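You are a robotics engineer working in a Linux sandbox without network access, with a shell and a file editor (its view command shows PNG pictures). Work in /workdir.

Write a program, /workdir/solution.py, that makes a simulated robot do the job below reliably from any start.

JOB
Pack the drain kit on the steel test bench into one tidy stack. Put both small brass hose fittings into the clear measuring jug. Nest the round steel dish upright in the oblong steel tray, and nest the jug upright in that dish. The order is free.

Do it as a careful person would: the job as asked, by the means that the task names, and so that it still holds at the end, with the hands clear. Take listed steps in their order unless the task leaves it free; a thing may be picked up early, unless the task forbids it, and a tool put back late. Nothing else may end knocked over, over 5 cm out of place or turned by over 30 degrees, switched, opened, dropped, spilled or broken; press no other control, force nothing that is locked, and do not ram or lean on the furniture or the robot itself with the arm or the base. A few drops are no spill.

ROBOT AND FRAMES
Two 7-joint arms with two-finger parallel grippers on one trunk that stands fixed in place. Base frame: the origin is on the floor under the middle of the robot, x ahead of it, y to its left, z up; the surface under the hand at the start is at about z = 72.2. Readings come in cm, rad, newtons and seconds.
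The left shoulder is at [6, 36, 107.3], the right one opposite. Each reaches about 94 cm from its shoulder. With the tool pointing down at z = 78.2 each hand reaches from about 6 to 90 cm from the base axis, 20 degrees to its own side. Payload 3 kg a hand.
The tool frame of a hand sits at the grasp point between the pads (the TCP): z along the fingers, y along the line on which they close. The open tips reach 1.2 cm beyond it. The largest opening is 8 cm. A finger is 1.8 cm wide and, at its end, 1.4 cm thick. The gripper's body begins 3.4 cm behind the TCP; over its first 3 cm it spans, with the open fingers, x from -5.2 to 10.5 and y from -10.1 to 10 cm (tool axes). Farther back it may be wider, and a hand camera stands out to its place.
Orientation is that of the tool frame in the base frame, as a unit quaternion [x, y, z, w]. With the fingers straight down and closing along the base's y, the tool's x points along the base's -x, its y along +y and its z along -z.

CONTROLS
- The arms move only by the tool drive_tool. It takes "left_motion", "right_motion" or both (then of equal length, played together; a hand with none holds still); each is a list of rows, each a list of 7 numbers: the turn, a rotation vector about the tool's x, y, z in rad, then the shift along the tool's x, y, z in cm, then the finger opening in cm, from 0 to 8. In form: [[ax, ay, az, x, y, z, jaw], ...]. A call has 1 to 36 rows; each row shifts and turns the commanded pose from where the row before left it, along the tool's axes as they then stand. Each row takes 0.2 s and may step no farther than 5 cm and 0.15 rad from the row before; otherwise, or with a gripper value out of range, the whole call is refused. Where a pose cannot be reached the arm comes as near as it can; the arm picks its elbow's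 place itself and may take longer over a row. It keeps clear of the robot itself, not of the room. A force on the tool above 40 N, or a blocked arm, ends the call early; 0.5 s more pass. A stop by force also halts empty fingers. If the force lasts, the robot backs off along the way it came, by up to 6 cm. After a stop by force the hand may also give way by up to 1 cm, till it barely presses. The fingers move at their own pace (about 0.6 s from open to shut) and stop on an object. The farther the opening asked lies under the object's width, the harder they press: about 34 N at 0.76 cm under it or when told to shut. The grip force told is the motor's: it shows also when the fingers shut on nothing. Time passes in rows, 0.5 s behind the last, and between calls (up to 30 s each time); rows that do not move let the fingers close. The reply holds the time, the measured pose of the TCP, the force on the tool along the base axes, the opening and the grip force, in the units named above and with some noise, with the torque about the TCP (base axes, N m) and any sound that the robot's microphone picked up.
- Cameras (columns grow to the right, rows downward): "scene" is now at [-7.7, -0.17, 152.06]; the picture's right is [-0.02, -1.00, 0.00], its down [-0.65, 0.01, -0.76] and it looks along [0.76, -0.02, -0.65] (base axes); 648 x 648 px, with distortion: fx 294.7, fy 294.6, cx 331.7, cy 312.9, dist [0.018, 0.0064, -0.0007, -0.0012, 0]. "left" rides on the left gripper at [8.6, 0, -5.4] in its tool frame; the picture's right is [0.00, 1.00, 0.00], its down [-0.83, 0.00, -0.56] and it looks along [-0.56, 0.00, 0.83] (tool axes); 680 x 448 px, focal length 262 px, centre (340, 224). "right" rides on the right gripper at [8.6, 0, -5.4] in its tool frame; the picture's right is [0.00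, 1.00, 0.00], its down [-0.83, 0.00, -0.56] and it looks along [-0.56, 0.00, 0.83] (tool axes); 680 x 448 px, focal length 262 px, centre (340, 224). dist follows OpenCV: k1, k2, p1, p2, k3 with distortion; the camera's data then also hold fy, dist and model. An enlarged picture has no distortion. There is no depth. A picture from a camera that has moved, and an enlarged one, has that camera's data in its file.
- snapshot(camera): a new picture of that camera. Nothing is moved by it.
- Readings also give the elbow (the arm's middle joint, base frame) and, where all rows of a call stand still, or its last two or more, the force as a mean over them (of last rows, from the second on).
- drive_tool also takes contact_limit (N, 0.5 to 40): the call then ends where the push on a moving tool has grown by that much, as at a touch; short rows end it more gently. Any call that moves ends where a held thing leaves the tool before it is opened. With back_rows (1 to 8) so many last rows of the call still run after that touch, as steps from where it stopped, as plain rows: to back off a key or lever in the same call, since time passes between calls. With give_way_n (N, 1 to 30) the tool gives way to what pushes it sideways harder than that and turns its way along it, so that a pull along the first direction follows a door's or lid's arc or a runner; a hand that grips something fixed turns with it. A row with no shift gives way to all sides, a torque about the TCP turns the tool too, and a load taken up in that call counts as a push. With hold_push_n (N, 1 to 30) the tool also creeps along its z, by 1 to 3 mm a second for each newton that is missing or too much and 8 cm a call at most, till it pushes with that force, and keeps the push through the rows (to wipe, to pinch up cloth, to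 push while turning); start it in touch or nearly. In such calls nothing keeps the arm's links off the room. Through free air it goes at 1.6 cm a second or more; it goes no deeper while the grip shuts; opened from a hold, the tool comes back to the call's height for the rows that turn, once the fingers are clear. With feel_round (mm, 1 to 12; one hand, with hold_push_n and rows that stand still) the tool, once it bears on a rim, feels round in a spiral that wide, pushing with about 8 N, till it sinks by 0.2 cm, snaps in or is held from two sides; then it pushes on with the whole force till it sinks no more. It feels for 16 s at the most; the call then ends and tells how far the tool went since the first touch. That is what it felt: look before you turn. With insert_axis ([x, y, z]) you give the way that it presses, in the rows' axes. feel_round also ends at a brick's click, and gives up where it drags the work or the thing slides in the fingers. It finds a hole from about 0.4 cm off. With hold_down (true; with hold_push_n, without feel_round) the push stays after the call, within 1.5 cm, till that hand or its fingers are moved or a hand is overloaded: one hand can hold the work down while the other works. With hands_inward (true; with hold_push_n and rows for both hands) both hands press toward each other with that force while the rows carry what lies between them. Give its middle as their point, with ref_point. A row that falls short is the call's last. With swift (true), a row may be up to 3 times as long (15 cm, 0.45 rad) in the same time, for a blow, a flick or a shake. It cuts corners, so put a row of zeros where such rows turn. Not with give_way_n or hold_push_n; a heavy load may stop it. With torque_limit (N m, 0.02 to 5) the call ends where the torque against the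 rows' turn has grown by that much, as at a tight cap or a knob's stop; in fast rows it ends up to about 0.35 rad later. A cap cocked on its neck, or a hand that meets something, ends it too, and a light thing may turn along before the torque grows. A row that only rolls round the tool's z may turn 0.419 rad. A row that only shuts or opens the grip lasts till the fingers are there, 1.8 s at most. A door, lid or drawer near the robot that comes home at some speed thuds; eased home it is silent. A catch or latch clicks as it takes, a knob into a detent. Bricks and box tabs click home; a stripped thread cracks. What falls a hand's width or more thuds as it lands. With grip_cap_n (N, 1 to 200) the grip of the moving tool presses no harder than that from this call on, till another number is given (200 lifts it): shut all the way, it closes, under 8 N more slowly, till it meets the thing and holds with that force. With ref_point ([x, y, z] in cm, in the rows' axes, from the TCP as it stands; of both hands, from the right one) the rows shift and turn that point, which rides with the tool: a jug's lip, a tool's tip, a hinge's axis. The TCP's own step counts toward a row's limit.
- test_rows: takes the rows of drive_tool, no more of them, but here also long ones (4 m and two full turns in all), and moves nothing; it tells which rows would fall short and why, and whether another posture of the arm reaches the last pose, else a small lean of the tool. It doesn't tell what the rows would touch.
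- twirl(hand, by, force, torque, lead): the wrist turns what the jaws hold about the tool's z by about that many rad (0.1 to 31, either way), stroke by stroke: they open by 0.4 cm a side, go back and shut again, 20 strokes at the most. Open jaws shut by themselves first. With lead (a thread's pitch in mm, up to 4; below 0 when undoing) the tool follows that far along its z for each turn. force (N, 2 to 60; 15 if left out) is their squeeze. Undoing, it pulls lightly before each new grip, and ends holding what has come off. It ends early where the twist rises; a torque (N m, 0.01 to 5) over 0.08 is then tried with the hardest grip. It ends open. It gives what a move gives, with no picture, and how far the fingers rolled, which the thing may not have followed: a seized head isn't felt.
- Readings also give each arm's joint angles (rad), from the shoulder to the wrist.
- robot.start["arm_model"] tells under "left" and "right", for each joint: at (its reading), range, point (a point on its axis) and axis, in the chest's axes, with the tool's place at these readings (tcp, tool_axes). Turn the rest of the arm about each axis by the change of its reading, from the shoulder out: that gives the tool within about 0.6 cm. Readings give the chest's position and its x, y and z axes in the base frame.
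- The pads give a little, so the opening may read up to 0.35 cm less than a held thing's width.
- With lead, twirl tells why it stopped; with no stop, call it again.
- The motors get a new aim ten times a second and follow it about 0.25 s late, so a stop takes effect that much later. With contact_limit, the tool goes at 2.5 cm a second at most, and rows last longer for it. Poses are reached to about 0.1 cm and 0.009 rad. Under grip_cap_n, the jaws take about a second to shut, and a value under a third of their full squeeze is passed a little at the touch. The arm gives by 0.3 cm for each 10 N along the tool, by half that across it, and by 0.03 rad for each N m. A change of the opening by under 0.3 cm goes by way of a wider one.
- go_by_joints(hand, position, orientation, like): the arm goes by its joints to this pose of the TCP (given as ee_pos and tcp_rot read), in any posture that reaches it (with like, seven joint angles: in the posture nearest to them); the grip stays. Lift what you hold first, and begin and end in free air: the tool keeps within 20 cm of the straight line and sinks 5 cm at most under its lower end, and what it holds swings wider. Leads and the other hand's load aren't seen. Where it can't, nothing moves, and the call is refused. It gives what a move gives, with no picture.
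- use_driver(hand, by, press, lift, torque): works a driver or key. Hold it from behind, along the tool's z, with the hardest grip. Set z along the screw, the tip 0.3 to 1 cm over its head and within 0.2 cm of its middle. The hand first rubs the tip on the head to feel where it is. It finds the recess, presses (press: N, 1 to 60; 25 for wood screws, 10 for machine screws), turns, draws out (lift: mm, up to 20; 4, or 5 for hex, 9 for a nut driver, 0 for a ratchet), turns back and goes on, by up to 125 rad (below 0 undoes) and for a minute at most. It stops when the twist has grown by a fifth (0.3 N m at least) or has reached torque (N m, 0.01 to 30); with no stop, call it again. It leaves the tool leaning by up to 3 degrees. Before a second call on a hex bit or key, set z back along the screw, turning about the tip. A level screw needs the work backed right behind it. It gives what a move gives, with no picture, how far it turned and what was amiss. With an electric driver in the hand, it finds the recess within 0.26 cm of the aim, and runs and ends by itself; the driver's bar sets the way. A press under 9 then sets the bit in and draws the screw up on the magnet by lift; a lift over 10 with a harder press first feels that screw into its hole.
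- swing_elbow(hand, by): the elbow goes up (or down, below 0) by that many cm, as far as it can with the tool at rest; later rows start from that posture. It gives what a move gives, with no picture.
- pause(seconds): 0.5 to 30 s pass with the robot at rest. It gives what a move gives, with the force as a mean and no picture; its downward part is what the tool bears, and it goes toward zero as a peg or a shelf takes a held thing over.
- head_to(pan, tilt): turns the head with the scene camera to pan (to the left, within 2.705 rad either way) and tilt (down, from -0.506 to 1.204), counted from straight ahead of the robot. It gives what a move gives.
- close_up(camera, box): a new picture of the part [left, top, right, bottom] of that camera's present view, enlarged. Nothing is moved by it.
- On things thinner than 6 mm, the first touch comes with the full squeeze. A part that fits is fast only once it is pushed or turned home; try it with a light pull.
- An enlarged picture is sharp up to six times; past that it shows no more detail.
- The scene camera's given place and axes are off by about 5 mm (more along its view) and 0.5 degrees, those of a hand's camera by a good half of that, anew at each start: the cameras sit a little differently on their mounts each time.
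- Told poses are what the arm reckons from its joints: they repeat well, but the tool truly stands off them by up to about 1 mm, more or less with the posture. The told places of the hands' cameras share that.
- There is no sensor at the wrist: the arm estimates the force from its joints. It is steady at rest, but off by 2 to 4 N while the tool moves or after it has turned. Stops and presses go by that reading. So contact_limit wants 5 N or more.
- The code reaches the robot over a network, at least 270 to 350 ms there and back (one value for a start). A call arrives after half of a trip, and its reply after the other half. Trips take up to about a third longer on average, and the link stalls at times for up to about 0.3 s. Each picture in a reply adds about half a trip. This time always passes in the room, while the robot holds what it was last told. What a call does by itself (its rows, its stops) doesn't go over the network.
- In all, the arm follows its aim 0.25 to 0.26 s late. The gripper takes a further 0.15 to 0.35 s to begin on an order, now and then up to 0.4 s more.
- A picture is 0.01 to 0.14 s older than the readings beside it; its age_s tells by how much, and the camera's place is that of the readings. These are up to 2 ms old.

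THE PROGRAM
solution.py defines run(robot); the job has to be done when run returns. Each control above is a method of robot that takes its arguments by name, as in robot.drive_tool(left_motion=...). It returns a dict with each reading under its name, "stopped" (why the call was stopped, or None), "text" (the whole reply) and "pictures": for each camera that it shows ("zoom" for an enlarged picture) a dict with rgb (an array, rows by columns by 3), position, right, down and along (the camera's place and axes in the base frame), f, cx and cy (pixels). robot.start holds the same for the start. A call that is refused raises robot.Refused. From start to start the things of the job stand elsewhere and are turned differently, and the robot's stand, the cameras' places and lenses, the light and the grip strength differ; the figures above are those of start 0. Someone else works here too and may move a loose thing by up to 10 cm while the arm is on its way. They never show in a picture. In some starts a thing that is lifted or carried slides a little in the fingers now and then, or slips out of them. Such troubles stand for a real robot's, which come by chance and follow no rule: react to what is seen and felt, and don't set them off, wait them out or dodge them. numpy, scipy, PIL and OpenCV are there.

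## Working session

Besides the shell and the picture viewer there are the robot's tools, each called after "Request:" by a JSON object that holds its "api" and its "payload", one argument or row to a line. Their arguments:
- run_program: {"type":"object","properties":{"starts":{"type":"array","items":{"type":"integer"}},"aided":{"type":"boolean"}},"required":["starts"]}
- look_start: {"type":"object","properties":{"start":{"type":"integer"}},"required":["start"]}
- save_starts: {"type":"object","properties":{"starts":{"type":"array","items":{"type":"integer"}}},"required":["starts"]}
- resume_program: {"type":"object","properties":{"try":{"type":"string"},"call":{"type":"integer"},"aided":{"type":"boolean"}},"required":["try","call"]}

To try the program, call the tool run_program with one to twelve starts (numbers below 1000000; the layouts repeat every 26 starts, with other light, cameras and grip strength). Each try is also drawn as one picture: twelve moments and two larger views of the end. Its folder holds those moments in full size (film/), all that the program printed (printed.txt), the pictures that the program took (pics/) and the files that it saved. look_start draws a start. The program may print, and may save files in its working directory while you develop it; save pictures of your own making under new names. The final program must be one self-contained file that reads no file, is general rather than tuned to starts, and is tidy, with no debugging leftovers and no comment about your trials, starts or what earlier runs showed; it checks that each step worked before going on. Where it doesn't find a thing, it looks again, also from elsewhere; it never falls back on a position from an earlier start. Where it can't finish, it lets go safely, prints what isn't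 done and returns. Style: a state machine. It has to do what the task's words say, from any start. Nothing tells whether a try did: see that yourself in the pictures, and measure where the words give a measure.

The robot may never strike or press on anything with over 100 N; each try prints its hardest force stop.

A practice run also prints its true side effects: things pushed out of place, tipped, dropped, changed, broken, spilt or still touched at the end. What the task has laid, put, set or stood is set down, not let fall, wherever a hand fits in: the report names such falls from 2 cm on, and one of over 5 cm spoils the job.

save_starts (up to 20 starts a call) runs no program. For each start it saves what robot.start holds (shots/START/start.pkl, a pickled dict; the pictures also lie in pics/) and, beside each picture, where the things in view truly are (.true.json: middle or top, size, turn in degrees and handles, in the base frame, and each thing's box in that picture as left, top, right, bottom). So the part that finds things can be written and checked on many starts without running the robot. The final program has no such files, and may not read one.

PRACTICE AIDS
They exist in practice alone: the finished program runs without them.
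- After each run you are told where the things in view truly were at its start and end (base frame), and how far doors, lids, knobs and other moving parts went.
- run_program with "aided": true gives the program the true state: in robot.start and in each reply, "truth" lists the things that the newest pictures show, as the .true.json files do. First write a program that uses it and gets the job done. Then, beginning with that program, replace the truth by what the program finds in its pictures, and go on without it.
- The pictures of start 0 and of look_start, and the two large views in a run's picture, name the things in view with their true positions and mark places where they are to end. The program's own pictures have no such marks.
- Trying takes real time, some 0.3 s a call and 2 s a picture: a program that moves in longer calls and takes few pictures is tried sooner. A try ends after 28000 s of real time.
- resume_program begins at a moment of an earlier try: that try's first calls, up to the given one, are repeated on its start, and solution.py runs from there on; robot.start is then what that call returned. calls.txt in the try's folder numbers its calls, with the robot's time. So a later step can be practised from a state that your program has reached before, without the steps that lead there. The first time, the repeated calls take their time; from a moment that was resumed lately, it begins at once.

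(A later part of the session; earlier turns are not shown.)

```bash
cd /workdir; cat parts/8_job.py
```

```text
# ---------------------------------------------------------------- the job

class Job:
    """A state machine: each state does one step, checks it, and returns the state that comes next."""
    LOOKOUTS = ((4, 45, -3), (12, 56, 10), (2, 30, -18))
    MOST_MISHAPS, MOST_STEPS = 14, 240
    EASY_COST, EASY_REACH = 8.0, 72.0
    LEVEL, UPRIGHT, STEADY = 4.5, 10.0, 17.0

    def __init__(self, robot):
        self.link = Link(robot)
        self.arms = [Arm(self.link, side) for side in ("left", "right")]
        self.scene = Scene(self.link, self.arms)
        self.overview = None           # a picture of the bench from the head
        self.thing = None              # what is being moved
        self.receiver = None           # what it goes into; None sets it aside on the bench
        self.keep_from = []            # places and distances that a thing that is set aside should keep
        self.plan = None               # the grip that is under way, to take the thing or to let it go
        self.hold = None               # the tool's pose in the thing's frame, while it is held
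        self.failed = []               # tool poses that came to nothing
        self.alarms = []               # places from which the thing seemed to be gone as the hand closed in
        self.trim = np.zeros(3)        # how far off the tray's middle, as it is seen, the dish is set down
        self.heavy_side = np.zeros(3)  # how far the jug's weight has turned out to lie off where it seems to, in its frame
        self.fumbles = 0               # mishaps since the thing was taken
        self.packed = 0                # fittings in the jug
        self.counted = False           # whether the jug was looked into since the last survey
        self.surveys = self.mishaps = self.slides = self.stackings = 0

    def run(self):
        state, history = self.first_look, []
        for _ in range(self.MOST_STEPS):
            history.append(state)
            try:
                if history[-6:] == 6 * [state]:
                    raise Mishap("it does not settle")
                state = state()
            except Mishap as mishap:
                print(f"{state.__name__}: {mishap}")
                self.mishaps += 1
                state = self.recover
            if state is None or self.mishaps > self.MOST_MISHAPS:
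                break
        self.wind_up()

    # ---- what is left to do

    @property
    def arm(self):
        return self.plan.arm

    @property
    def has_fitting(self):
        return isinstance(self.thing.shape, Fitting)

    @property
    def load(self):
        """The held thing's surface in the tool frame."""
        return self.hold.inverse() @ self.thing.shape.skin

    def nested(self, thing, receiver, off_centre, lean):
        """Whether a vessel sits in another with less than that lean; after many tries, any that it can keep will do."""
        lean, sunk = (lean, 1.0) if self.stackings < 7 else (self.STEADY, 1.8)
        return bool(thing.pose and receiver.pose and thing.pose.tilt < lean and apart(thing.pose, receiver.pose) < off_centre
                    and abs(thing.pose.height - receiver.seat.height) < sunk)

    @property
    def dish_done(self):
        return self.nested(self.scene.dish, self.scene.tray, 2.5, self.UPRIGHT)

    @property
    def jug_done(self):
        return self.nested(self.scene.jug, self.scene.dish, 2.0, self.LEVEL if self.stackings < 4 else self.UPRIGHT)

    # ---- planning

    def shunned(self, tool):
        return sum(4 * np.exp(-(length(tool.p - old.p) / 3) ** 2 - (length(tool.rotvec_to(old)) / 0.5) ** 2)
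                   for old in self.failed if apart(tool, old) < 6)

    def balanced(self, placed):
        """The dish rocks on the tray's long walls: the jug goes where its weight bears between them. Also gives a cost."""
        along = self.scene.tray.pose.R[:, 1]
        overhang = placed.R @ (JUG.weight_with(self.scene.brass_middle) + self.heavy_side) @ along
        return placed.shifted(-np.clip(overhang, -0.9, 0.9) * along), min(2.0, (overhang / 0.7) ** 2)

    def beside(self, tool):
        """A fitting is let go off the jug's middle, and the second clear of the first. Gives a cost."""
        gap = apart(tool, self.scene.jug.pose @ Pose(self.scene.brass_middle))
        return bool(self.packed) * min(3.0, 6 * max(0, 3.2 - gap))

    def across_tray(self, tool):
        """The dish is centred best with both the fingers and the camera toward an end of the tray. Gives a cost."""
        fingers, camera = self.scene.tray.pose.inverse() @ tool @ [[0, 0, 0], Arm.CAMERA]
        return 1.5 * (fingers[0] / length(fingers[:2])) ** 2 + 3 * (camera[0] / length(camera[:2])) ** 4

    def plan_release(self, arm, thing, receiver, hold, staying=False):
        """The best way to let go of a thing that is held so; staying prefers the way that it is turned now."""
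        scene = self.scene
        holds = [hold]
        if receiver is scene.jug:
            holds = [grip.tool.shifted([0, aside, 0]) for grip in thing.shape.grips[2:7] for aside in (-1.6, 1.6)]
        room = scene.room(near=scene.stacked_with(receiver) if receiver else [], without=[thing])
        places = [(receiver.seat, 0)] if receiver else self.spare_places(room, thing)
        grips = []
        for (place, cost), yaw, held in itertools.product(places, range(-180, 180, 15 if receiver else 45), holds):
            placed = Pose(place.p) @ spun(heading(arm.pose.R[:, 1]) - heading(held.R[:, 1]) + yaw)
            if receiver is scene.jug:
                cost = ((180 - held.tilt) / 15) ** 2 + self.beside(placed @ held)
            elif receiver is scene.tray:
                cost = self.across_tray(placed @ held)
            elif receiver is scene.dish:
                placed, cost = self.balanced(placed)
            tool = placed @ held
            change = staying * (min(1.5, 3 * length(arm.pose.rotvec_to(tool))) + min(0.5, apart(arm.pose, tool) / 6))
            grips.append(Grip(tool, thing.shape.let_go, cost + change + self.shunned(tool)))
        return room.cheapest(arm, grips, NO_POINTS if receiver is scene.jug else hold.inverse() @ thing.shape.skin)

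    def replan_release(self, staying=False):
        plan = self.plan_release(self.arm, self.thing, self.receiver, self.hold, staying)
        if plan is None:
            raise Mishap(f"the {self.thing.name} cannot be put there as it is held")
        self.plan = plan

    def plan_slide(self):
        """A way to slide the held fitting to where it can be taken from straight above, and the grip at its end.

        That place should be neither by the bench's edge nor far from the jug.
        """
        arm, jaw, above = self.arm, self.thing.shape.let_go, Fitting.from_above
        room, best, best_way = self.scene.room(without=[self.thing]), None, None
        slides = [(cost + apart(way[-1], self.scene.jug.pose) / 6 + max(0, 10 - room.inward(way[-1].p)) / 2, way)
                  for cost, way in room.slides(Grip(arm.pose, jaw, 0), self.load) if len(way) > 2 and len(way) % 2]
        for cost, way in sorted(slides, key=lambda slide: slide[0]):
            end, bound = way[-1].shifted(-UP), best.cost if best else 3 * self.EASY_COST
            regrips = [Grip(end @ self.hold.inverse() @ spun(side) @ above.tool, above.jaw, cost) for side in range(0, 360, 60)]
            regrip = room.cheapest(arm, regrips, bound=bound)
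            plan = regrip and room.cheapest(arm, [Grip(end, jaw, regrip.cost)], self.load, bound)
            if plan:
                best, best_way = plan, way
        return best_way, best

    def spare_places(self, room, thing):
        """Free places on the bench: near the thing and both shoulders, but away from what it has to make room for."""
        places = []
        for spot in map(Pose, room.free_spots(min(thing.shape.reach, DISH.radius))):
            closeness = sum(max(0, distance - apart(spot, place)) for place, distance in self.keep_from)
            places.append((spot, apart(spot, thing.pose) / 20 + max(0, self.stretch(spot)) / 3 + closeness / 2))
        return sorted(places, key=lambda place: place[1])[:30]

    def plan_pick(self, thing, receiver, arms, without=(), staying=False):
        """The best grip on a thing with which the same arm can go on to put it into the receiver."""
        room, shape, best = self.scene.room(near=self.scene.stacked_with(thing), without=without), thing.shape, None
        for arm in arms:
            grips, release = [], None
            for grip in shape.grips:
                if receiver and not (release and isinstance(shape, Fitting)):
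                    release = self.plan_release(arm, thing, receiver, shape.sagging(grip.tool))
                    if release is None and isinstance(shape, Fitting):
                        break
                    if release is None:
                        continue
                for side, cost in shape.sides:
                    tool = thing.pose @ spun(side) @ grip.tool
                    turning = staying * min(2.0, (length(arm.pose.rotvec_to(tool)) / 0.8) ** 2)
                    onward = release.cost if receiver else 0
                    grips.append(Grip(tool, grip.jaw, grip.cost + cost + onward + turning + self.shunned(tool)))
            best = room.cheapest(arm, grips, bound=best.cost if best else np.inf) or best
        return best

    def stretch(self, place):
        """How far a place lies beyond the easy reach of the farther arm."""
        return max(apart(arm.base, place) for arm in self.arms) - self.EASY_REACH

    def take_on(self, thing, receiver, plan, keep_from=None):
        others = [(vessel.pose, 20) for vessel in self.scene.vessels if vessel is not thing]
        self.keep_from = [(keep_from, 30)] if keep_from else others
        self.thing, self.receiver, self.plan, self.alarms, self.fumbles = thing, receiver, plan, [], 0
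        print(f"the {plan.arm.side} hand takes the {thing.name} to the {receiver.name if receiver else 'side'}")
        return self.approach

    def fetch(self, *things):
        """Takes on bringing one of these things to where both arms get at it, the farthest first; or gives None."""
        for thing in sorted(things, key=lambda thing: -self.stretch(thing.pose)):
            if self.stretch(thing.pose) > 4 and len(self.scene.stacked_with(thing)) == 1:
                plan = self.plan_pick(thing, None, self.arms)
                if plan:
                    return self.take_on(thing, None, plan)
        return None

    def make_room(self, thing, cost):
        """Takes on setting aside a vessel that makes a thing hard to grip; gives None if none does."""
        for blocker in (self.scene.jug, self.scene.dish):
            if blocker is not thing and on_bench(blocker.pose) and apart(blocker.pose, thing.pose) < 27:
                freed = self.plan_pick(thing, None, self.arms, without=[blocker])
                aside = freed and freed.cost + 4 < cost and self.plan_pick(blocker, None, self.arms)
                if aside:
                    return self.take_on(blocker, None, aside, keep_from=thing.pose)
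        return None

    def work_out(self, things, receiver):
        """Takes on the easiest of some things, or first what makes that easier; gives None if no hand can get at them."""
        plans = [(self.plan_pick(thing, receiver, self.arms), thing) for thing in things]
        plan, thing = min(plans, key=lambda entry: entry[0].cost if entry[0] else np.inf)
        cost = plan.cost if plan else np.inf
        return ((cost > self.EASY_COST and self.make_room(thing, cost))
                or (self.take_on(thing, receiver, plan) if plan else receiver and self.fetch(thing, receiver)))

    # ---- moves that several states share

    def travel(self, arm, goal, angles, onward=()):
        """With an empty hand, over everything."""
        far = apart(arm.pose, goal) > 6
        room = self.scene.room(unsure=[thing for thing in self.scene.vessels if thing.pose and far])
        arm.glide(room.route(arm, goal, angles, onward, pace=3.0))
        if length(arm.pose.p - goal.p) > 0.5:
            arm.move(goal, **Arm.GENTLY)

    def park(self, arm):
        if length(arm.pose.p - arm.home.p) < 2:
            return
        if self.scene.bench and arm.pose.height < 33:
            self.travel(arm, arm.home, arm.home_angles)
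        else:
            arm.swing(arm.home)

    def go_over(self, plan):
        for arm in self.arms:
            if arm is not plan.arm:
                self.park(arm)
        plan.arm.jaw = plan.jaw
        self.travel(plan.arm, plan.hover, plan.angles, [plan.tool])

    def check_hold(self):
        """Makes sure that the thing is still held, and finds how it hangs."""
        low, high = self.thing.shape.held_gap
        if not low < self.arm.gap < high:
            raise Mishap(f"the {self.thing.name} is not in the fingers")
        if self.has_fitting:
            self.thing.pose = self.arm.pose @ self.hold.inverse()
        else:
            self.scene.look_in_hand(self.arm, self.thing, self.hold)
            self.hold = self.thing.pose.inverse() @ self.arm.pose

    def let_go(self):
        arm = self.arm
        arm.set_jaw(max(self.thing.shape.let_go, arm.gap + 0.8))
        self.hold = None
        arm.move(self.scene.room().hover(arm.pose), step=1.5)

    # ---- states

    def first_look(self):
        views = {camera: self.scene.view(picture, camera) for camera, picture in self.link.readings["pictures"].items()}
        self.overview = views["scene"]
        return self.survey if self.scene.find_bench(list(views.values())) else self.seek_bench

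    def seek_bench(self):
        for arm in self.arms:
            self.park(arm)
        views = [self.scene.snapshot(arm.side) for arm in self.arms]
        for pan in (-0.5, 0.5, 0.0):
            self.link.call("head_to", pan=pan, tilt=0.75)
            views.append(self.scene.snapshot("scene"))
        self.overview = views[-1]
        self.scene.find_bench(views)
        return self.survey

    def survey(self):
        """Both hands look over the bench, each time from other places."""
        if self.scene.bench is None:
            return self.seek_bench
        inward, *along = self.LOOKOUTS[self.surveys % len(self.LOOKOUTS)]
        self.surveys += 1
        for arm in self.arms:
            self.park(arm)
        for arm, y in zip(self.arms, along):
            arm.swing(self.scene.bench @ Pose([inward, y, 38], pointing(0)))
        self.scene.survey(self.overview)
        self.counted = False
        return self.choose

    def choose(self):
        scene, self.plan = self.scene, None
        if self.packed < 2 and self.mishaps < 0.7 * self.MOST_MISHAPS:
            return self.choose_fitting
        if not self.dish_done:
            jug_in_the_way = apart(scene.jug.pose, scene.dish.pose) < DISH.radius
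            state = self.work_out([scene.jug], None) if jug_in_the_way else self.work_out([scene.dish], scene.tray)
        elif not self.jug_done:
            state = self.work_out([scene.jug], scene.dish)
        else:
            return None
        if not state:
            self.stackings += 2
            raise Mishap("no hand can get at the vessel that comes next")
        return state

    def choose_fitting(self):
        """Goes for the plain fittings first; where one is missing, looks into the jug and then at lesser brass."""
        scene = self.scene
        state = scene.loose_fittings and self.work_out(scene.loose_fittings, scene.jug)
        if state or not self.counted:
            return state or self.count
        if not scene.doubtful:
            raise Mishap("a fitting is not to be seen, or out of reach")
        scene.loose_fittings.append(scene.doubtful.pop(0))
        return self.choose

    def count(self):
        """A fitting that is missing may have slipped into the jug."""
        self.counted = True
        plans = [self.plan_release(arm, Thing("fitting", UNION), self.scene.jug, None) for arm in self.arms]
        for plan in sorted(filter(None, plans), key=lambda plan: plan.cost)[:1]:
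            self.go_over(plan)
            self.scene.look(plan.arm, self.scene.jug)
            self.packed = max(self.packed, self.scene.look_into_jug(plan.arm))
        return self.choose

    def approach(self):
        """Goes over the thing, looks at it from close by, and plans the grip anew."""
        arm, before = self.arm, self.thing.pose
        self.go_over(self.plan)
        self.scene.look(arm, self.thing)
        if self.receiver is self.scene.tray and self.dish_done:
            return self.choose
        if self.receiver is self.scene.dish and apart(arm.pose, self.thing.pose) < 10:
            self.scene.look_into_jug(arm)
        plan = self.plan_pick(self.thing, self.receiver, [arm], staying=True)
        if plan is None or plan.cost > max(self.EASY_COST, self.plan.cost + 4):
            self.failed.append(self.plan.tool)
            return self.choose
        self.plan = plan
        if apart(before, self.thing.pose) > 3:
            return self.approach
        if length(plan.hover.p - arm.pose.p) > 5 or length(arm.pose.rotvec_to(plan.hover)) > 0.7:
            self.go_over(plan)
        return self.close_in

    def close_in(self):
        """Stops just short of the thing and looks once more: it may have been moved meanwhile.

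        Where this look has already raised a false alarm, the one from above counts.
        """
        arm, plan, thing, before = self.arm, self.plan, self.thing, self.thing.pose
        arm.jaw = plan.jaw
        arm.move(plan.hover, plan.tool.backed(4.5), **Arm.GENTLY)
        if self.scene.glance(arm, thing) and apart(before, thing.pose) < 0.6:
            plan.tool = plan.tool.shifted((thing.pose.p - before.p) * [1, 1, 0])
            return self.grasp
        thing.pose = before
        if any(apart(before, place) < 0.7 for place in self.alarms):
            return self.grasp
        self.alarms.append(before)
        arm.move(plan.hover, **Arm.GENTLY)
        return self.approach

    def grasp(self):
        arm, low, high = self.arm, *self.thing.shape.held_gap
        try:
            arm.move(self.plan.tool.backed(4.0), self.plan.tool, step=0.3, contact_limit=12)
        except Mishap:
            if not self.has_fitting or length(arm.pose.p - self.plan.tool.p) > 0.8:
                raise
        arm.set_jaw(0)
        if not low < arm.gap < high:
            raise Mishap(f"the fingers did not close on the {self.thing.name}")
        self.hold = self.thing.shape.sagging(self.thing.pose.inverse() @ arm.pose)
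        return self.slide_out if self.has_fitting and arm.pose.tilt < 176 and self.slides < 3 else self.lift

    def slide_out(self):
        """A fitting that is held aslant would tumble off the bench if it fell: it goes to where it can be taken from above."""
        way, plan = self.plan_slide()
        if plan is None:
            return self.lift
        self.plan, self.receiver = plan, None
        self.arm.move(*way[1:], **Arm.GENTLY)
        self.check_hold()
        self.slides += 1
        return self.set_down

    def lift(self):
        arm = self.arm
        clear = self.scene.room(without=[self.thing]).drawn_back(arm.pose, 4) if self.has_fitting else arm.pose.shifted(4 * UP)
        arm.move(clear, step=1.0)
        self.check_hold()
        self.replan_release()
        return self.carry

    def carry(self):
        """Takes the thing to just above where it goes, looks there, and comes back to this until both agree."""
        arm, thing, receiver, scene = self.arm, self.thing, self.receiver, self.scene
        room = scene.room(without=[thing], unsure=[receiver] if receiver else [])
        upright = self.hold.inverse() if (self.plan.tool @ self.hold.inverse()).tilt < 25 else None
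        arm.glide(room.route(arm, self.plan.tool, self.plan.angles, pace=1.8, load=self.load, upright=upright), step=2.0)
        self.check_hold()
        if receiver:
            scene.look(arm, receiver)
        self.replan_release(staying=True)
        if apart(arm.pose, self.plan.tool) > 1.0 or length(arm.pose.rotvec_to(self.plan.tool)) > 0.06:
            return self.carry
        return self.drop_in if receiver is scene.jug else self.perch if receiver is scene.tray else self.set_down

    def drop_in(self):
        """No hand fits into the jug: the fingers go as deep into it as they can."""
        arm, scene = self.arm, self.scene
        arm.move(Pose([*self.plan.tool.p[:2], arm.pose.p[2]], self.plan.tool.R), self.plan.tool, **Arm.GENTLY)
        self.check_hold()
        scene.loose_fittings.remove(self.thing)
        self.let_go()
        if not scene.look_into_jug(arm):
            raise Mishap("the fitting does not show in the jug")
        self.packed += 1
        return self.choose

    def perch(self):
        """The dish rests on the tray's long walls with little to spare, so it is centred just above them."""
        arm, scene = self.arm, self.scene
        goal = self.plan.tool
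        for _ in range(4):
            arm.move(goal.shifted(2.0 * UP), **Arm.GENTLY)
            goal = scene.perch_for(arm, self.hold).shifted(self.trim)
            self.hold = scene.dish.pose.inverse() @ arm.pose
            if apart(arm.pose, goal) < 0.2 and length(arm.pose.rotvec_to(goal)) < 0.025:
                break
        else:
            raise Mishap("the dish does not come to rest over the tray")
        arm.move(goal.shifted(0.5 * UP), **Arm.GENTLY)
        arm.move(goal.shifted(0.05 * UP), **Arm.GENTLY)
        return self.release

    def set_down(self):
        self.arm.move(self.plan.tool.shifted(1.1 * UP), **Arm.GENTLY)
        self.arm.touch_down(2.2, 1.8)
        return self.release

    def release(self):
        arm, scene = self.arm, self.scene
        self.thing.pose = arm.pose @ self.hold.inverse()
        self.let_go()
        self.stackings += bool(self.receiver)
        if self.receiver is scene.dish:
            scene.look(arm, scene.dish)
        scene.look(arm, self.thing)
        if self.receiver is scene.tray and not self.dish_done:
            across = scene.tray.pose.R[:, 0]
            self.trim -= 0.15 * np.sign((scene.dish.pose.p - scene.tray.pose.p) @ across) * across
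        if self.receiver is scene.dish and scene.jug.pose.tilt > self.LEVEL:
            self.heavy_side += 0.5 * toward(heading(scene.jug.pose.R[:, 2]) - scene.jug.pose.yaw)
        return self.survey if self.fumbles and not self.receiver else self.choose

    def recover(self):
        """With the thing still held, tries once more and then sets it aside; else frees the hand and looks everything over."""
        if self.plan is None:
            return self.survey
        arm, (low, high) = self.arm, self.thing.shape.held_gap
        self.failed.append(self.plan.tool)
        self.fumbles += 1
        if self.hold:
            arm.set_jaw(0)
            if low < arm.gap < high and self.fumbles < 4:
                if self.fumbles == 2 and self.receiver:
                    self.receiver, self.keep_from = None, [(self.receiver.pose, 25)]
                self.replan_release()
                return self.carry
            if arm.gap > low:
                self.put_down_here()
            self.thing.pose = (arm.pose @ self.hold.inverse()).levelled()
        plan, self.plan, self.hold = self.plan, None, None
        arm.set_jaw(max(plan.jaw, arm.gap))
        arm.move(self.scene.room().drawn_back(arm.pose, 0), step=1.5)
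        return self.survey

    def put_down_here(self):
        """Lowers the held thing until it bears on something."""
        with contextlib.suppress(Mishap):
            self.arm.move(self.arm.pose.shifted((1 - self.arm.pose.height) * UP), step=0.5, contact_limit=8)

    def wind_up(self):
        """Lets go safely, takes the hands away and tells what is not done."""
        try:
            if self.hold:
                self.put_down_here()
                self.let_go()
            for arm in self.arms:
                self.park(arm)
        except Mishap as mishap:
            print(f"wind_up: {mishap}")
        left = [what for what, done in (("both fittings into the jug", self.packed == 2), ("the dish into the tray", self.dish_done),
                                        ("the jug into the dish", self.jug_done)) if not done]
        left += [f"the {thing.name} upright" for thing in self.scene.vessels if thing.pose and thing.pose.tilt > self.UPRIGHT]
        print("Not done: " + "; ".join(left) if left else "The drain kit is packed.")


def run(robot):
    Job(robot).run()
```

```bash
cd /workdir; cat parts/1_head.py parts/5_arm.py parts/6_room.py
```

```text
"""Pack the drain kit: both brass fittings into the jug, the dish into the tray, the jug into the dish.

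Lengths are in cm and angles in degrees unless a name says otherwise; places are in the base frame.
"""
import contextlib
import copy
import heapq
import itertools
from dataclasses import dataclass, replace

import cv2
import numpy as np
from scipy import fft, ndimage
from scipy.spatial import KDTree
from scipy.spatial.transform import Rotation

BENCH_Z = 72.2
UP = np.array([0.0, 0.0, 1.0])
NO_POINTS = np.empty((0, 3))


class Mishap(Exception):
    """A step did not go as planned."""


# ---------------------------------------------------------------- geometry

def turn(axis, degrees):
    return Rotation.from_euler(axis, degrees, degrees=True).as_matrix()


def heading(vector):
    return np.degrees(np.arctan2(vector[1], vector[0]))


def toward(degrees):
    return turn("z", degrees)[:, 0]


def wrap(degrees):
    return (degrees + 180) % 360 - 180


def length(vectors):
    return np.linalg.norm(vectors, axis=-1)


def ring(radius, z, count=72):
    angles = np.linspace(0, 2 * np.pi, count, endpoint=False)
    return np.stack([radius * np.cos(angles), radius * np.sin(angles), z + 0 * angles], axis=1)


def polyline(corners, spacing):
    """Evenly spaced points along the straight pieces between corners."""
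    corners = np.asarray(corners, float)
    run = np.concatenate([[0], np.cumsum(length(np.diff(corners, axis=0)))])
    at = np.linspace(0, run[-1], max(2, int(run[-1] / spacing) + 1))
    return np.stack([np.interp(at, run, column) for column in corners.T], axis=1)


def lattice(*axes):
    return np.array(list(itertools.product(*axes)), float)


def corners(box):
    return lattice(*np.transpose(box))


def filled(box, spacing):
    return lattice(*(np.linspace(low, high, int(np.ceil((high - low) / spacing)) + 1) for low, high in zip(*box)))


class Pose:
    """A place p and an orientation R; pose @ other chains poses or moves points."""

    def __init__(self, p=(0, 0, 0), R=np.eye(3)):
        self.p, self.R = np.array(p, float), np.array(R, float)

    def __matmul__(self, other):
        if isinstance(other, Pose):
            return Pose(self.p + self.R @ other.p, self.R @ other.R)
        return self.p + np.asarray(other, float) @ self.R.T

    def inverse(self):
        return Pose(-self.p @ self.R, self.R.T)

    def shifted(self, by):
        return Pose(self.p + by, self.R)

    def turned(self, rotvec):
        return Pose(self.p, Rotation.from_rotvec(rotvec).as_matrix() @ self.R)

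    def backed(self, distance):
        """The pose drawn back along its own z."""
        return self.shifted(-distance * self.R[:, 2])

    def rotvec_to(self, other):
        return Rotation.from_matrix(other.R @ self.R.T).as_rotvec()

    def blend(self, other, share):
        return self.turned(share * self.rotvec_to(other)).shifted(share * (other.p - self.p))

    def levelled(self):
        axis = np.cross(self.R[:, 2], UP)
        return self.turned(axis * np.radians(self.tilt) / max(length(axis), 1e-9))

    @property
    def yaw(self):
        return heading(self.levelled().R[:, 0])

    @property
    def height(self):
        return self.p[2] - BENCH_Z

    @property
    def tilt(self):
        return np.degrees(np.arccos(np.clip(self.R[2, 2], -1, 1)))


def apart(one, other):
    return length((one.p - other.p)[:2])


def spun(degrees):
    return Pose(R=turn("z", degrees))


def standing(xy, yaw=0.0, height=0.0):
    return Pose([xy[0], xy[1], BENCH_Z + height], turn("z", yaw))


def pointing(yaw, pitch=0.0, roll=0.0):
    """Tool axes: fingers down, camera behind them as seen along yaw; pitch leans the tips ahead, roll to the left."""
    return turn("z", yaw) @ turn("y", -pitch) @ turn("x", roll) @ np.diag([-1.0, 1.0, -1.0])


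# ---------------------------------------------------------------- the robot

class Chain:
    """The joints of one arm."""

    def __init__(self, start, side):
        model = start["arm_model"][side]
        chest = Pose(start["chest position"], np.transpose(start["chest axes"]))
        self.rest, self.limits = np.array(model["at"]), np.array(model["range"])
        self.points, self.axes = chest @ model["point"], model["axis"] @ chest.R.T
        self.tool = chest @ Pose(model["tcp"], np.transpose(model["tool_axes"]))
        self.shoulder, self.mirror = self.points[0], np.sign(self.axes[0, 2])

    def forward(self, angles):
        """For rows of joint angles: the joints' places and axes, and the tool's place and orientation."""
        p, R = np.zeros((len(angles), 3)), np.tile(np.eye(3), (len(angles), 1, 1))
        places, axes = [], []
        for point, axis, change in zip(self.points, self.axes, (angles - self.rest).T):
            places.append(p + R @ point)
            axes.append(R @ axis)
            R = Rotation.from_rotvec(axes[-1] * change[:, None]).as_matrix() @ R
            p = places[-1] - R @ point
        return np.stack(places, axis=1), np.stack(axes, axis=1), p + R @ self.tool.p, R @ self.tool.R

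    def forearm(self, angles):
        """For rows of joint angles: points along the core of the forearm, which bends out to the side at the wrist."""
        joints, axes, _, _ = self.forward(angles)
        elbow, wrist, housing = joints[:, 3], joints[:, 5], joints[:, 5] + 8 * self.mirror * axes[:, 5]
        return np.stack([*np.linspace(elbow, wrist, 6), (3 * housing + elbow) / 4, housing], axis=1)

    def nearer(self, poses, angles, wish=np.zeros(7)):
        """Rows of joint angles, each one step nearer to its pose by about the change wished for; and what they missed by."""
        places, frames = np.array([pose.p for pose in poses]), np.array([pose.R for pose in poses])
        joints, axes, p, R = self.forward(angles)
        miss = np.hstack([places - p, 30 * Rotation.from_matrix(frames @ R.transpose(0, 2, 1)).as_rotvec()])
        effect = np.concatenate([np.cross(axes, p[:, None] - joints), 30 * axes], axis=2).transpose(0, 2, 1)
        pull = np.linalg.solve(effect @ effect.transpose(0, 2, 1) + 10 * np.eye(6), miss[..., None] - effect @ wish[..., None])
        step = wish + (effect.transpose(0, 2, 1) @ pull)[..., 0]
        return angles + step / np.maximum(1, length(step)[:, None] / 0.5), miss

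    def sways(self, angles, way):
        """How far the elbow strays to the side at each pose of a way, when the joints follow it by the least change."""
        rows = [angles[None]]
        for pose in way:
            rows.append(self.nearer([pose], self.nearer([pose], rows[-1])[0])[0])
        joints = self.forward(np.vstack(rows[1:]))[0] - self.shoulder
        aside = np.cross(joints[:, 5], UP)
        return np.abs((joints[:, 3] * aside).sum(axis=1)) / length(aside)

    def solve(self, poses, angles):
        """Joint angles near the given ones for each pose, and each posture's strain (infinite where out of reach)."""
        low, high = self.limits.T
        middle = (low + high) / 2
        for rounds_left in range(40, 0, -1):
            angles, miss = self.nearer(poses, angles, -angles * [0, 0, 0.5, 0, 0.15, 0, 0] * (rounds_left > 6))
            angles[:, 6] = middle[6] + np.radians(wrap(np.degrees(angles[:, 6] - middle[6])))
            angles[:, :6] = np.clip(angles[:, :6], low[:6], high[:6])
        spare = np.minimum(np.minimum(angles - low, high - angles).min(axis=1), angles[:, 3] - 0.5)
        strain = (np.maximum(0, 0.6 - spare) / 0.3) ** 2 + angles[:, 2] ** 2 + 0.3 * angles[:, 4] ** 2
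        return angles, np.where((length(miss) < 0.1) & (spare > 0.1), strain, np.inf)

    def postures(self, poses):
        """The easiest elbow-up posture for each pose; for a tool that lies low the forearm may roll either way."""
        rolls = (0, -2, 2) if min(pose.tilt for pose in poses) < 138 else (0,)
        seeds = np.array([[np.radians(heading(pose.p - self.shoulder)) * self.mirror, 0.3, 0, 1.7,
                           roll * (pose.tilt < 138), 1.0, -0.8] for roll in rolls for pose in poses])
        angles, strain = self.solve(list(poses) * len(rolls), seeds)
        best = strain.reshape(len(rolls), -1).argmin(axis=0) * len(poses) + np.arange(len(poses))
        return angles[best], strain[best]


class Link:
    """Passes calls on to the robot and keeps the latest readings."""

    def __init__(self, robot):
        self.robot, self.readings = robot, dict(robot.start)

    def call(self, control, **arguments):
        try:
            reply = getattr(self.robot, control)(**arguments)
        except self.robot.Refused as refusal:
            raise Mishap(f"{control} was refused: {refusal}") from refusal
        self.readings.update(reply)
        return reply


class Arm:
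    STEP, TURN, ROWS, SWAY = 4.5, 0.13, 36, 12.0
    CAMERA = (8.6, 0, -5.4)
    GENTLY = {"step": 1.0, "contact_limit": 15}
    HOMES = {"left": (30, 47, 112), "right": (20, -62, 112)}

    def __init__(self, link, side):
        self.link, self.side = link, side
        self.chain = Chain(link.readings, side)
        self.first_view, self.first_pose = View(link.readings["pictures"][side]), self.pose
        self.mount_error = self.find_mount_error()
        self.jaw = 8.0
        self.home = Pose(self.HOMES[side], pointing(0))
        self.home_angles = self.chain.postures([self.home])[0][0]
        self.base = Pose(self.chain.shoulder)
        self.column = polyline([self.chain.shoulder - 33 * UP, self.chain.shoulder], 2)
        self.parked = polyline([*self.chain.forward(self.home_angles[None])[0][0], self.home.p], 2)

    def reading(self, name):
        return np.array(self.link.readings[f"{self.side}_{name}"], float)

    @property
    def pose(self):
        return Pose(self.reading("ee_pos"), Rotation.from_quat(self.reading("tcp_rot")).as_matrix())

    @property
    def angles(self):
        return self.reading("joint angles")

    @property
    def gap(self):
        return float(self.reading("finger_gap"))

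    def find_mount_error(self):
        """The camera sits a little off its told place: by as much as it sees the hand's own pads off theirs."""
        best = max((fit(Pads(self.gap), self.pose @ Pose(guess), [self.first_view], AS_TOLD, (0.4, 0.25, 0.15, 0.1))
                    for guess in lattice(*3 * [(-0.3, 0.3)])), key=lambda match: match.share)
        return self.pose.inverse() @ best.pose if best.share > 0.6 else Pose()

    def own_view(self, picture):
        return View(picture).moved(self.pose @ self.mount_error.inverse() @ self.pose.inverse())

    def box_around(self, points):
        """The part of the hand camera's present picture that holds these points, or None if too little of them shows."""
        points = self.first_pose @ self.pose.inverse() @ points
        pixels = np.clip(self.first_view.project(points), 0, self.first_view.grey.shape[::-1])
        low, high = pixels.min(axis=0), pixels.max(axis=0)
        return None if (high - low).min() < 20 else [int(edge) for edge in (*low, *high)]

    def solids(self):
        """The arm as it stands, as convex solids."""
        joints = self.chain.forward(self.angles[None])[0][0]
        ball = np.vstack([ring(7.5 * np.cos(a), 7.5 * np.sin(a), 8) for a in (-1.1, -0.4, 0.4, 1.1)])
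        return ([self.pose @ corners(box) for box in hand_boxes(self.gap)]
                + [np.vstack([a + ball, b + ball]) for a, b in zip(joints[1:], joints[2:])])

    def drive(self, rows, **options):
        for first in range(0, len(rows), self.ROWS):
            motion = {f"{self.side}_motion": np.array(rows[first:first + self.ROWS], float).tolist()}
            stopped = self.link.call("drive_tool", **motion, **options)["stopped"]
            if stopped:
                raise Mishap(f"the {self.side} arm stopped: {stopped}")

    def rows_to(self, waypoints, step, turn):
        """Rows that go straight from one pose to the next, by at most step cm and turn rad each."""
        rows, here = [], self.pose
        for goal in waypoints:
            spin = here.R.T @ here.rotvec_to(goal)
            count = int(max(length(goal.p - here.p) / step, length(spin) / turn)) + 1
            rows += [[*spin / count, *(goal.p - here.p) / count @ here.blend(goal, k / count).R, self.jaw]
                     for k in range(count)]
            here = goal
        return np.array(rows).tolist()

    def can_follow(self, way, onward):
        """Asks the robot whether the arm gets along a way and then to some onward poses."""
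        way = [way[k] for k in np.unique(np.linspace(0, len(way) - 1, self.ROWS - len(onward)).astype(int))]
        rows = self.rows_to([*way, *onward], np.inf, np.inf)
        return "fall short" not in self.link.call("test_rows", **{f"{self.side}_motion": rows})["text"]

    def move(self, *waypoints, step=STEP, **options):
        self.drive(self.rows_to(waypoints, step, min(self.TURN, 0.05 * step)), **options)
        if length(self.pose.p - waypoints[-1].p) > 0.8 or length(self.pose.rotvec_to(waypoints[-1])) > 0.07:
            raise Mishap(f"the {self.side} arm fell short")

    def glide(self, way, **options):
        """Along a long way. The elbow drifts to the side on it, so it is raised again before it strays far."""
        while way:
            strays = self.chain.sways(self.angles, way) > self.SWAY
            count = max(3, strays.argmax()) if strays.any() else len(way)
            self.move(*way[:count], **options)
            way = way[count:]
            if self.chain.sways(self.angles, [self.pose])[0] > self.SWAY / 2:
                self.link.call("swing_elbow", hand=self.side, by=30)

    def swing(self, goal):
        """Through free air by the joints, into the elbow-up posture."""
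        self.link.call("go_by_joints", hand=self.side, position=goal.p.tolist(),
                       orientation=Rotation.from_matrix(goal.R).as_quat().tolist(),
                       like=self.chain.postures([goal])[0][0].tolist())

    def set_jaw(self, opening):
        self.jaw = min(8.0, opening)
        self.drive([[0, 0, 0, 0, 0, 0, self.jaw]])

    def touch_down(self, depth, relief):
        """Sinks by small steps until the hand bears relief newtons less; tells whether it did within that depth."""
        still, borne = [0, 0, 0, 0, 0, 0, self.jaw], []
        for _ in range(int(depth / 0.12)):
            self.drive([[0, 0, 0, *(-0.12 * UP @ self.pose.R), self.jaw], still, still, still])
            borne.append(self.reading("mean force")[2])
            if borne[-1] > np.median(borne[-6:]) + relief:
                return True
        return False


# ---------------------------------------------------------------- planning

@dataclass(eq=False)
class Thing:
    name: str
    shape: Shape
    pose: Pose = None

    @property
    def skin(self):
        return self.pose @ self.shape.skin

    @property
    def seat(self):
        return Pose(self.pose @ [0, 0, self.shape.seat], turn("z", self.pose.yaw))


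@dataclass
class Plan(Grip):
    """A grip with the arm that makes it, the pose from which it goes in, and the joint angles there."""
    arm: Arm
    hover: Pose
    angles: np.ndarray


def hand_clearance(grip, points):
    """The least distance from some points to all the space that the hand takes on its way in along its z."""
    boxes = hand_boxes(grip.jaw)
    boxes[:, 0, 2] -= 25
    local = grip.tool.inverse() @ points
    local = local[(np.abs(local[:, :2]) < 13).all(axis=1) & (local[:, 2] < 4)]
    outside = np.maximum(boxes[:, None, 0] - local, local - boxes[:, None, 1])
    return length(np.maximum(outside, 0)).min(initial=2.5)


class Room:
    """The space over the bench, for a hand that has to go right up to some things and to keep away from the others."""
    MARGIN, HEADROOM, ROUND_SHOULDER = 3, 2.0, 35.0
    LOW, CELLS = np.array([-40, -160]), (220, 320)
    HAND = np.vstack([filled(box, 2.5) for box in hand_boxes(6.0)])

    def __init__(self, bench, arms, clutter, near=(), others=(), unsure=()):
        """Routes give the unsure things a wide berth: they may have been moved since they were seen."""
        self.bench = bench
        self.robot = {arm: KDTree(np.vstack([arm.column, other.column, other.parked]))
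                      for arm, other in itertools.permutations(arms)}
        self.near = np.vstack([NO_POINTS, *(thing.skin for thing in near)])
        tall = clutter[:, 2] > BENCH_Z + 3.5
        solid, self.vague = np.vstack([bench @ BENCH.skin, clutter[~tall], *(thing.skin for thing in others)]), clutter[tall]
        self.firm = np.vstack([solid, bench @ BENCH.walls])
        self.tree, self.ground = KDTree(self.firm), KDTree(np.vstack([self.firm, self.vague])[:, :2])
        berths = [Pose(thing.pose.p) @ ring(radius, thing.shape.height)
                  for thing in unsure for radius in np.arange(2, thing.shape.reach + 8, 3)]
        points = np.vstack([solid, self.vague, self.near, *berths])
        tops = np.full(self.CELLS, BENCH_Z + 1)
        np.maximum.at(tops, self.cell(points), points[:, 2])
        span = np.arange(-self.MARGIN, self.MARGIN + 1)
        self.tops = ndimage.grey_dilation(tops, footprint=np.hypot(span, span[:, None]) <= self.MARGIN)

    def cell(self, points):
        return tuple(np.clip(np.round(points[:, :2] - self.LOW).astype(int), 0, np.subtract(self.CELLS, 1)).T)

    def inward(self, points):
        """How far points lie from the bench's front edge, or from its end if that is nearer."""
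        x, y, _ = (self.bench.inverse() @ points).T
        return np.minimum(x, BENCH.half_width - abs(y))

    def lift_needed(self, points):
        return max(0.0, (self.tops[self.cell(points)] + self.HEADROOM - points[:, 2]).max())

    def drawn_back(self, tool, at_least):
        """The tool drawn back along its z until no part of the hand is under or close beside anything."""
        return next((pose for pose in map(tool.backed, range(at_least, 30))
                     if self.lift_needed(pose @ self.HAND) < self.HEADROOM), tool.backed(30))

    def hover(self, tool):
        """Where the hand looks at the work before it goes in; a hand that lies low has less room behind it."""
        return self.drawn_back(tool, 14 if tool.tilt > 140 else 8)

    def crowding(self, grip, load):
        gap = hand_clearance(grip, self.firm)
        if len(load):
            gap = min(gap, self.tree.query(grip.tool @ load)[0].min() - 0.5)
        if gap < 0.35 or lowest_point(grip.tool, grip.jaw) < BENCH_Z + 0.3 or hand_clearance(grip, self.near) < 0.25:
            return np.inf
        return 2 * (2.5 - gap) ** 2 + 25 * max(0, 1.3 - gap) ** 2 + max(0, 2 - hand_clearance(grip, self.vague)) ** 2

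    def cheapest(self, arm, grips, load=NO_POINTS, bound=np.inf):
        """The least awkward of some grips that the arm can make; load holds points in the tool frame."""
        grips = sorted((grip for grip in grips if length(grip.tool.p - arm.chain.shoulder) < 96), key=lambda grip: grip.cost)
        best = None
        for first in range(0, len(grips), 72):
            batch = [replace(grip, cost=grip.cost + self.crowding(grip, load))
                     for grip in grips[first:first + 72] if grip.cost < bound]
            batch = [grip for grip in batch if grip.cost < bound]
            if not batch:
                continue
            hovers = [self.hover(grip.tool) for grip in batch]
            down, strain_down = arm.chain.postures([grip.tool for grip in batch])
            up, strain_up = arm.chain.solve(hovers, down)
            forearm_gap = self.tree.query(np.hstack([arm.chain.forearm(down), arm.chain.forearm(up)]))[0].min(axis=1)
            robot_gap = self.robot[arm].query([hover @ self.HAND[::7] for hover in hovers])[0].min(axis=1)
            costs = ([grip.cost for grip in batch] + np.maximum(strain_down, strain_up)
                     + (np.maximum(0, 12 - forearm_gap) / 2) ** 2 + (np.maximum(0, 17 - robot_gap) / 2.5) ** 2)
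            costs[(forearm_gap < 8) | (robot_gap < 11) | (np.abs(up - down).max(axis=1) > 1.3)] = np.inf
            k = costs.argmin()
            if costs[k] < bound:
                best, bound = Plan(batch[k].tool, batch[k].jaw, costs[k], arm, hovers[k], up[k]), costs[k]
        return best

    def slides(self, grip, load):
        """The ways along which the hand gets with its load just over the bench, each with a cost; the easiest first."""
        tightest, least = min(40, max(6, self.crowding(grip, load)) + 4), min(4, self.inward(grip.tool.p)) - 0.3
        queue, seen = [(0.0, (0, 0), [grip.tool])], {(0, 0)}
        while queue and len(seen) < 800:
            cost, (x, y), way = heapq.heappop(queue)
            yield cost, way
            for cell in set(itertools.product((x - 1, x, x + 1), (y - 1, y, y + 1))) - seen:
                seen.add(cell)
                tool = grip.tool.shifted(self.bench.R @ [1.4 * cell[0], 1.4 * cell[1], min(1.0, 0.5 * len(way))])
                crowding, inward = self.crowding(replace(grip, tool=tool), load), self.inward(tool.p)
                if crowding < tightest and inward > least:
                    toll = 0.04 + 0.01 * crowding + 0.1 * np.exp(-inward / 4)
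                    heapq.heappush(queue, (cost + toll * apart(tool, way[-1]), cell, [*way, tool]))

    def fall_risk(self, places):
        """Of a load on a way: it counts the more the higher it is, the nearer the edge, and where it is over other things."""
        danger = 2 * np.exp(-self.inward(places) / 4) + (self.ground.query(places[:, :2])[0] < 2)
        return (danger * (places[:, 2] - BENCH_Z) / 18)[1:] @ length(np.diff(places, axis=0))

    def routes(self, arm, goal, angles, pace, load=NO_POINTS, upright=None):
        """Clear ways to a place straight above the goal, where the joints are near the given angles; the lowest and safest first.

        load holds points, and upright a pose that has to stay level, both in the tool frame.
        """
        start, now, body = arm.pose, arm.angles, np.vstack([self.HAND, load])
        angles = arm.chain.solve([goal], angles[None])[0][0]
        shares = np.linspace(0, 1, 3 + int(max(length(goal.p - start.p), 20 * np.abs(angles - now).max()) / pace))
        postures = now + np.outer(shares, angles - now)
        _, _, tips, frames = arm.chain.forward(postures)
        wrists = (arm.chain.forearm(postures)[:, 4:, None] + ring(3, -5, 4)).reshape(len(shares), -1, 3) - tips[:, None]
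        frames = [Pose(R=R) for R in frames]
        if upright:
            frames = [(frame @ upright).levelled() @ upright.inverse() for frame in frames]
        spans = np.minimum(np.linspace(apart(start, arm.base), apart(goal, arm.base), len(shares)), self.ROUND_SHOULDER)
        routes = []
        for bulge in lattice((0, -8, 4, 8, 13, 18), (0, -10, 10), [0]) @ self.bench.R.T:
            places = np.linspace(start.p, goal.p, len(shares)) + np.outer(np.sin(np.pi * shares), bulge)
            outward = (places - arm.base.p) * [1, 1, 0]
            places += outward * np.maximum(0, spans / length(outward) - 1)[:, None]
            poses = [start, *(Pose(place, frame.R) for place, frame in zip(places[1:-1], frames[1:-1])), goal]
            z = ndimage.maximum_filter1d([pose.p[2] + self.lift_needed(np.vstack([pose @ body, pose.p + wrist]))
                                          for pose, wrist in zip(poses, wrists)], 3)
            z = np.minimum(np.maximum.accumulate(z), np.maximum.accumulate(z[::-1])[::-1])
            poses = [pose.shifted((level - pose.p[2]) * UP) for pose, level in zip(poses, z)]
            depth = (self.bench.inverse() @ places)[:, 0]
            if depth.max() < max(depth[0], depth[-1], 30) + 1:
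                risk = self.fall_risk(np.array([pose @ load.mean(axis=0) for pose in poses])) if len(load) else 0
                routes.append((z.max() + 0.5 * length(bulge) + risk, poses))
        return [poses for _, poses in sorted(routes, key=lambda entry: entry[0])]

    def route(self, arm, goal, angles, onward=(), **details):
        """The first of these ways along which the arm gets to the goal and to some onward poses."""
        for poses in self.routes(arm, goal, angles, **details):
            if arm.can_follow(poses, [goal, *onward]):
                return poses
        raise Mishap(f"the {arm.side} arm finds no way there")

    def free_spots(self, radius):
        """Places on the bench with room around them for a thing of that radius."""
        spots = self.bench @ lattice(np.arange(max(6, radius), 35, 2.5), np.arange(-40, BENCH.half_width - 10, 2.5), [0])
        return spots[self.ground.query(spots[:, :2])[0] > radius + 2.5]
```

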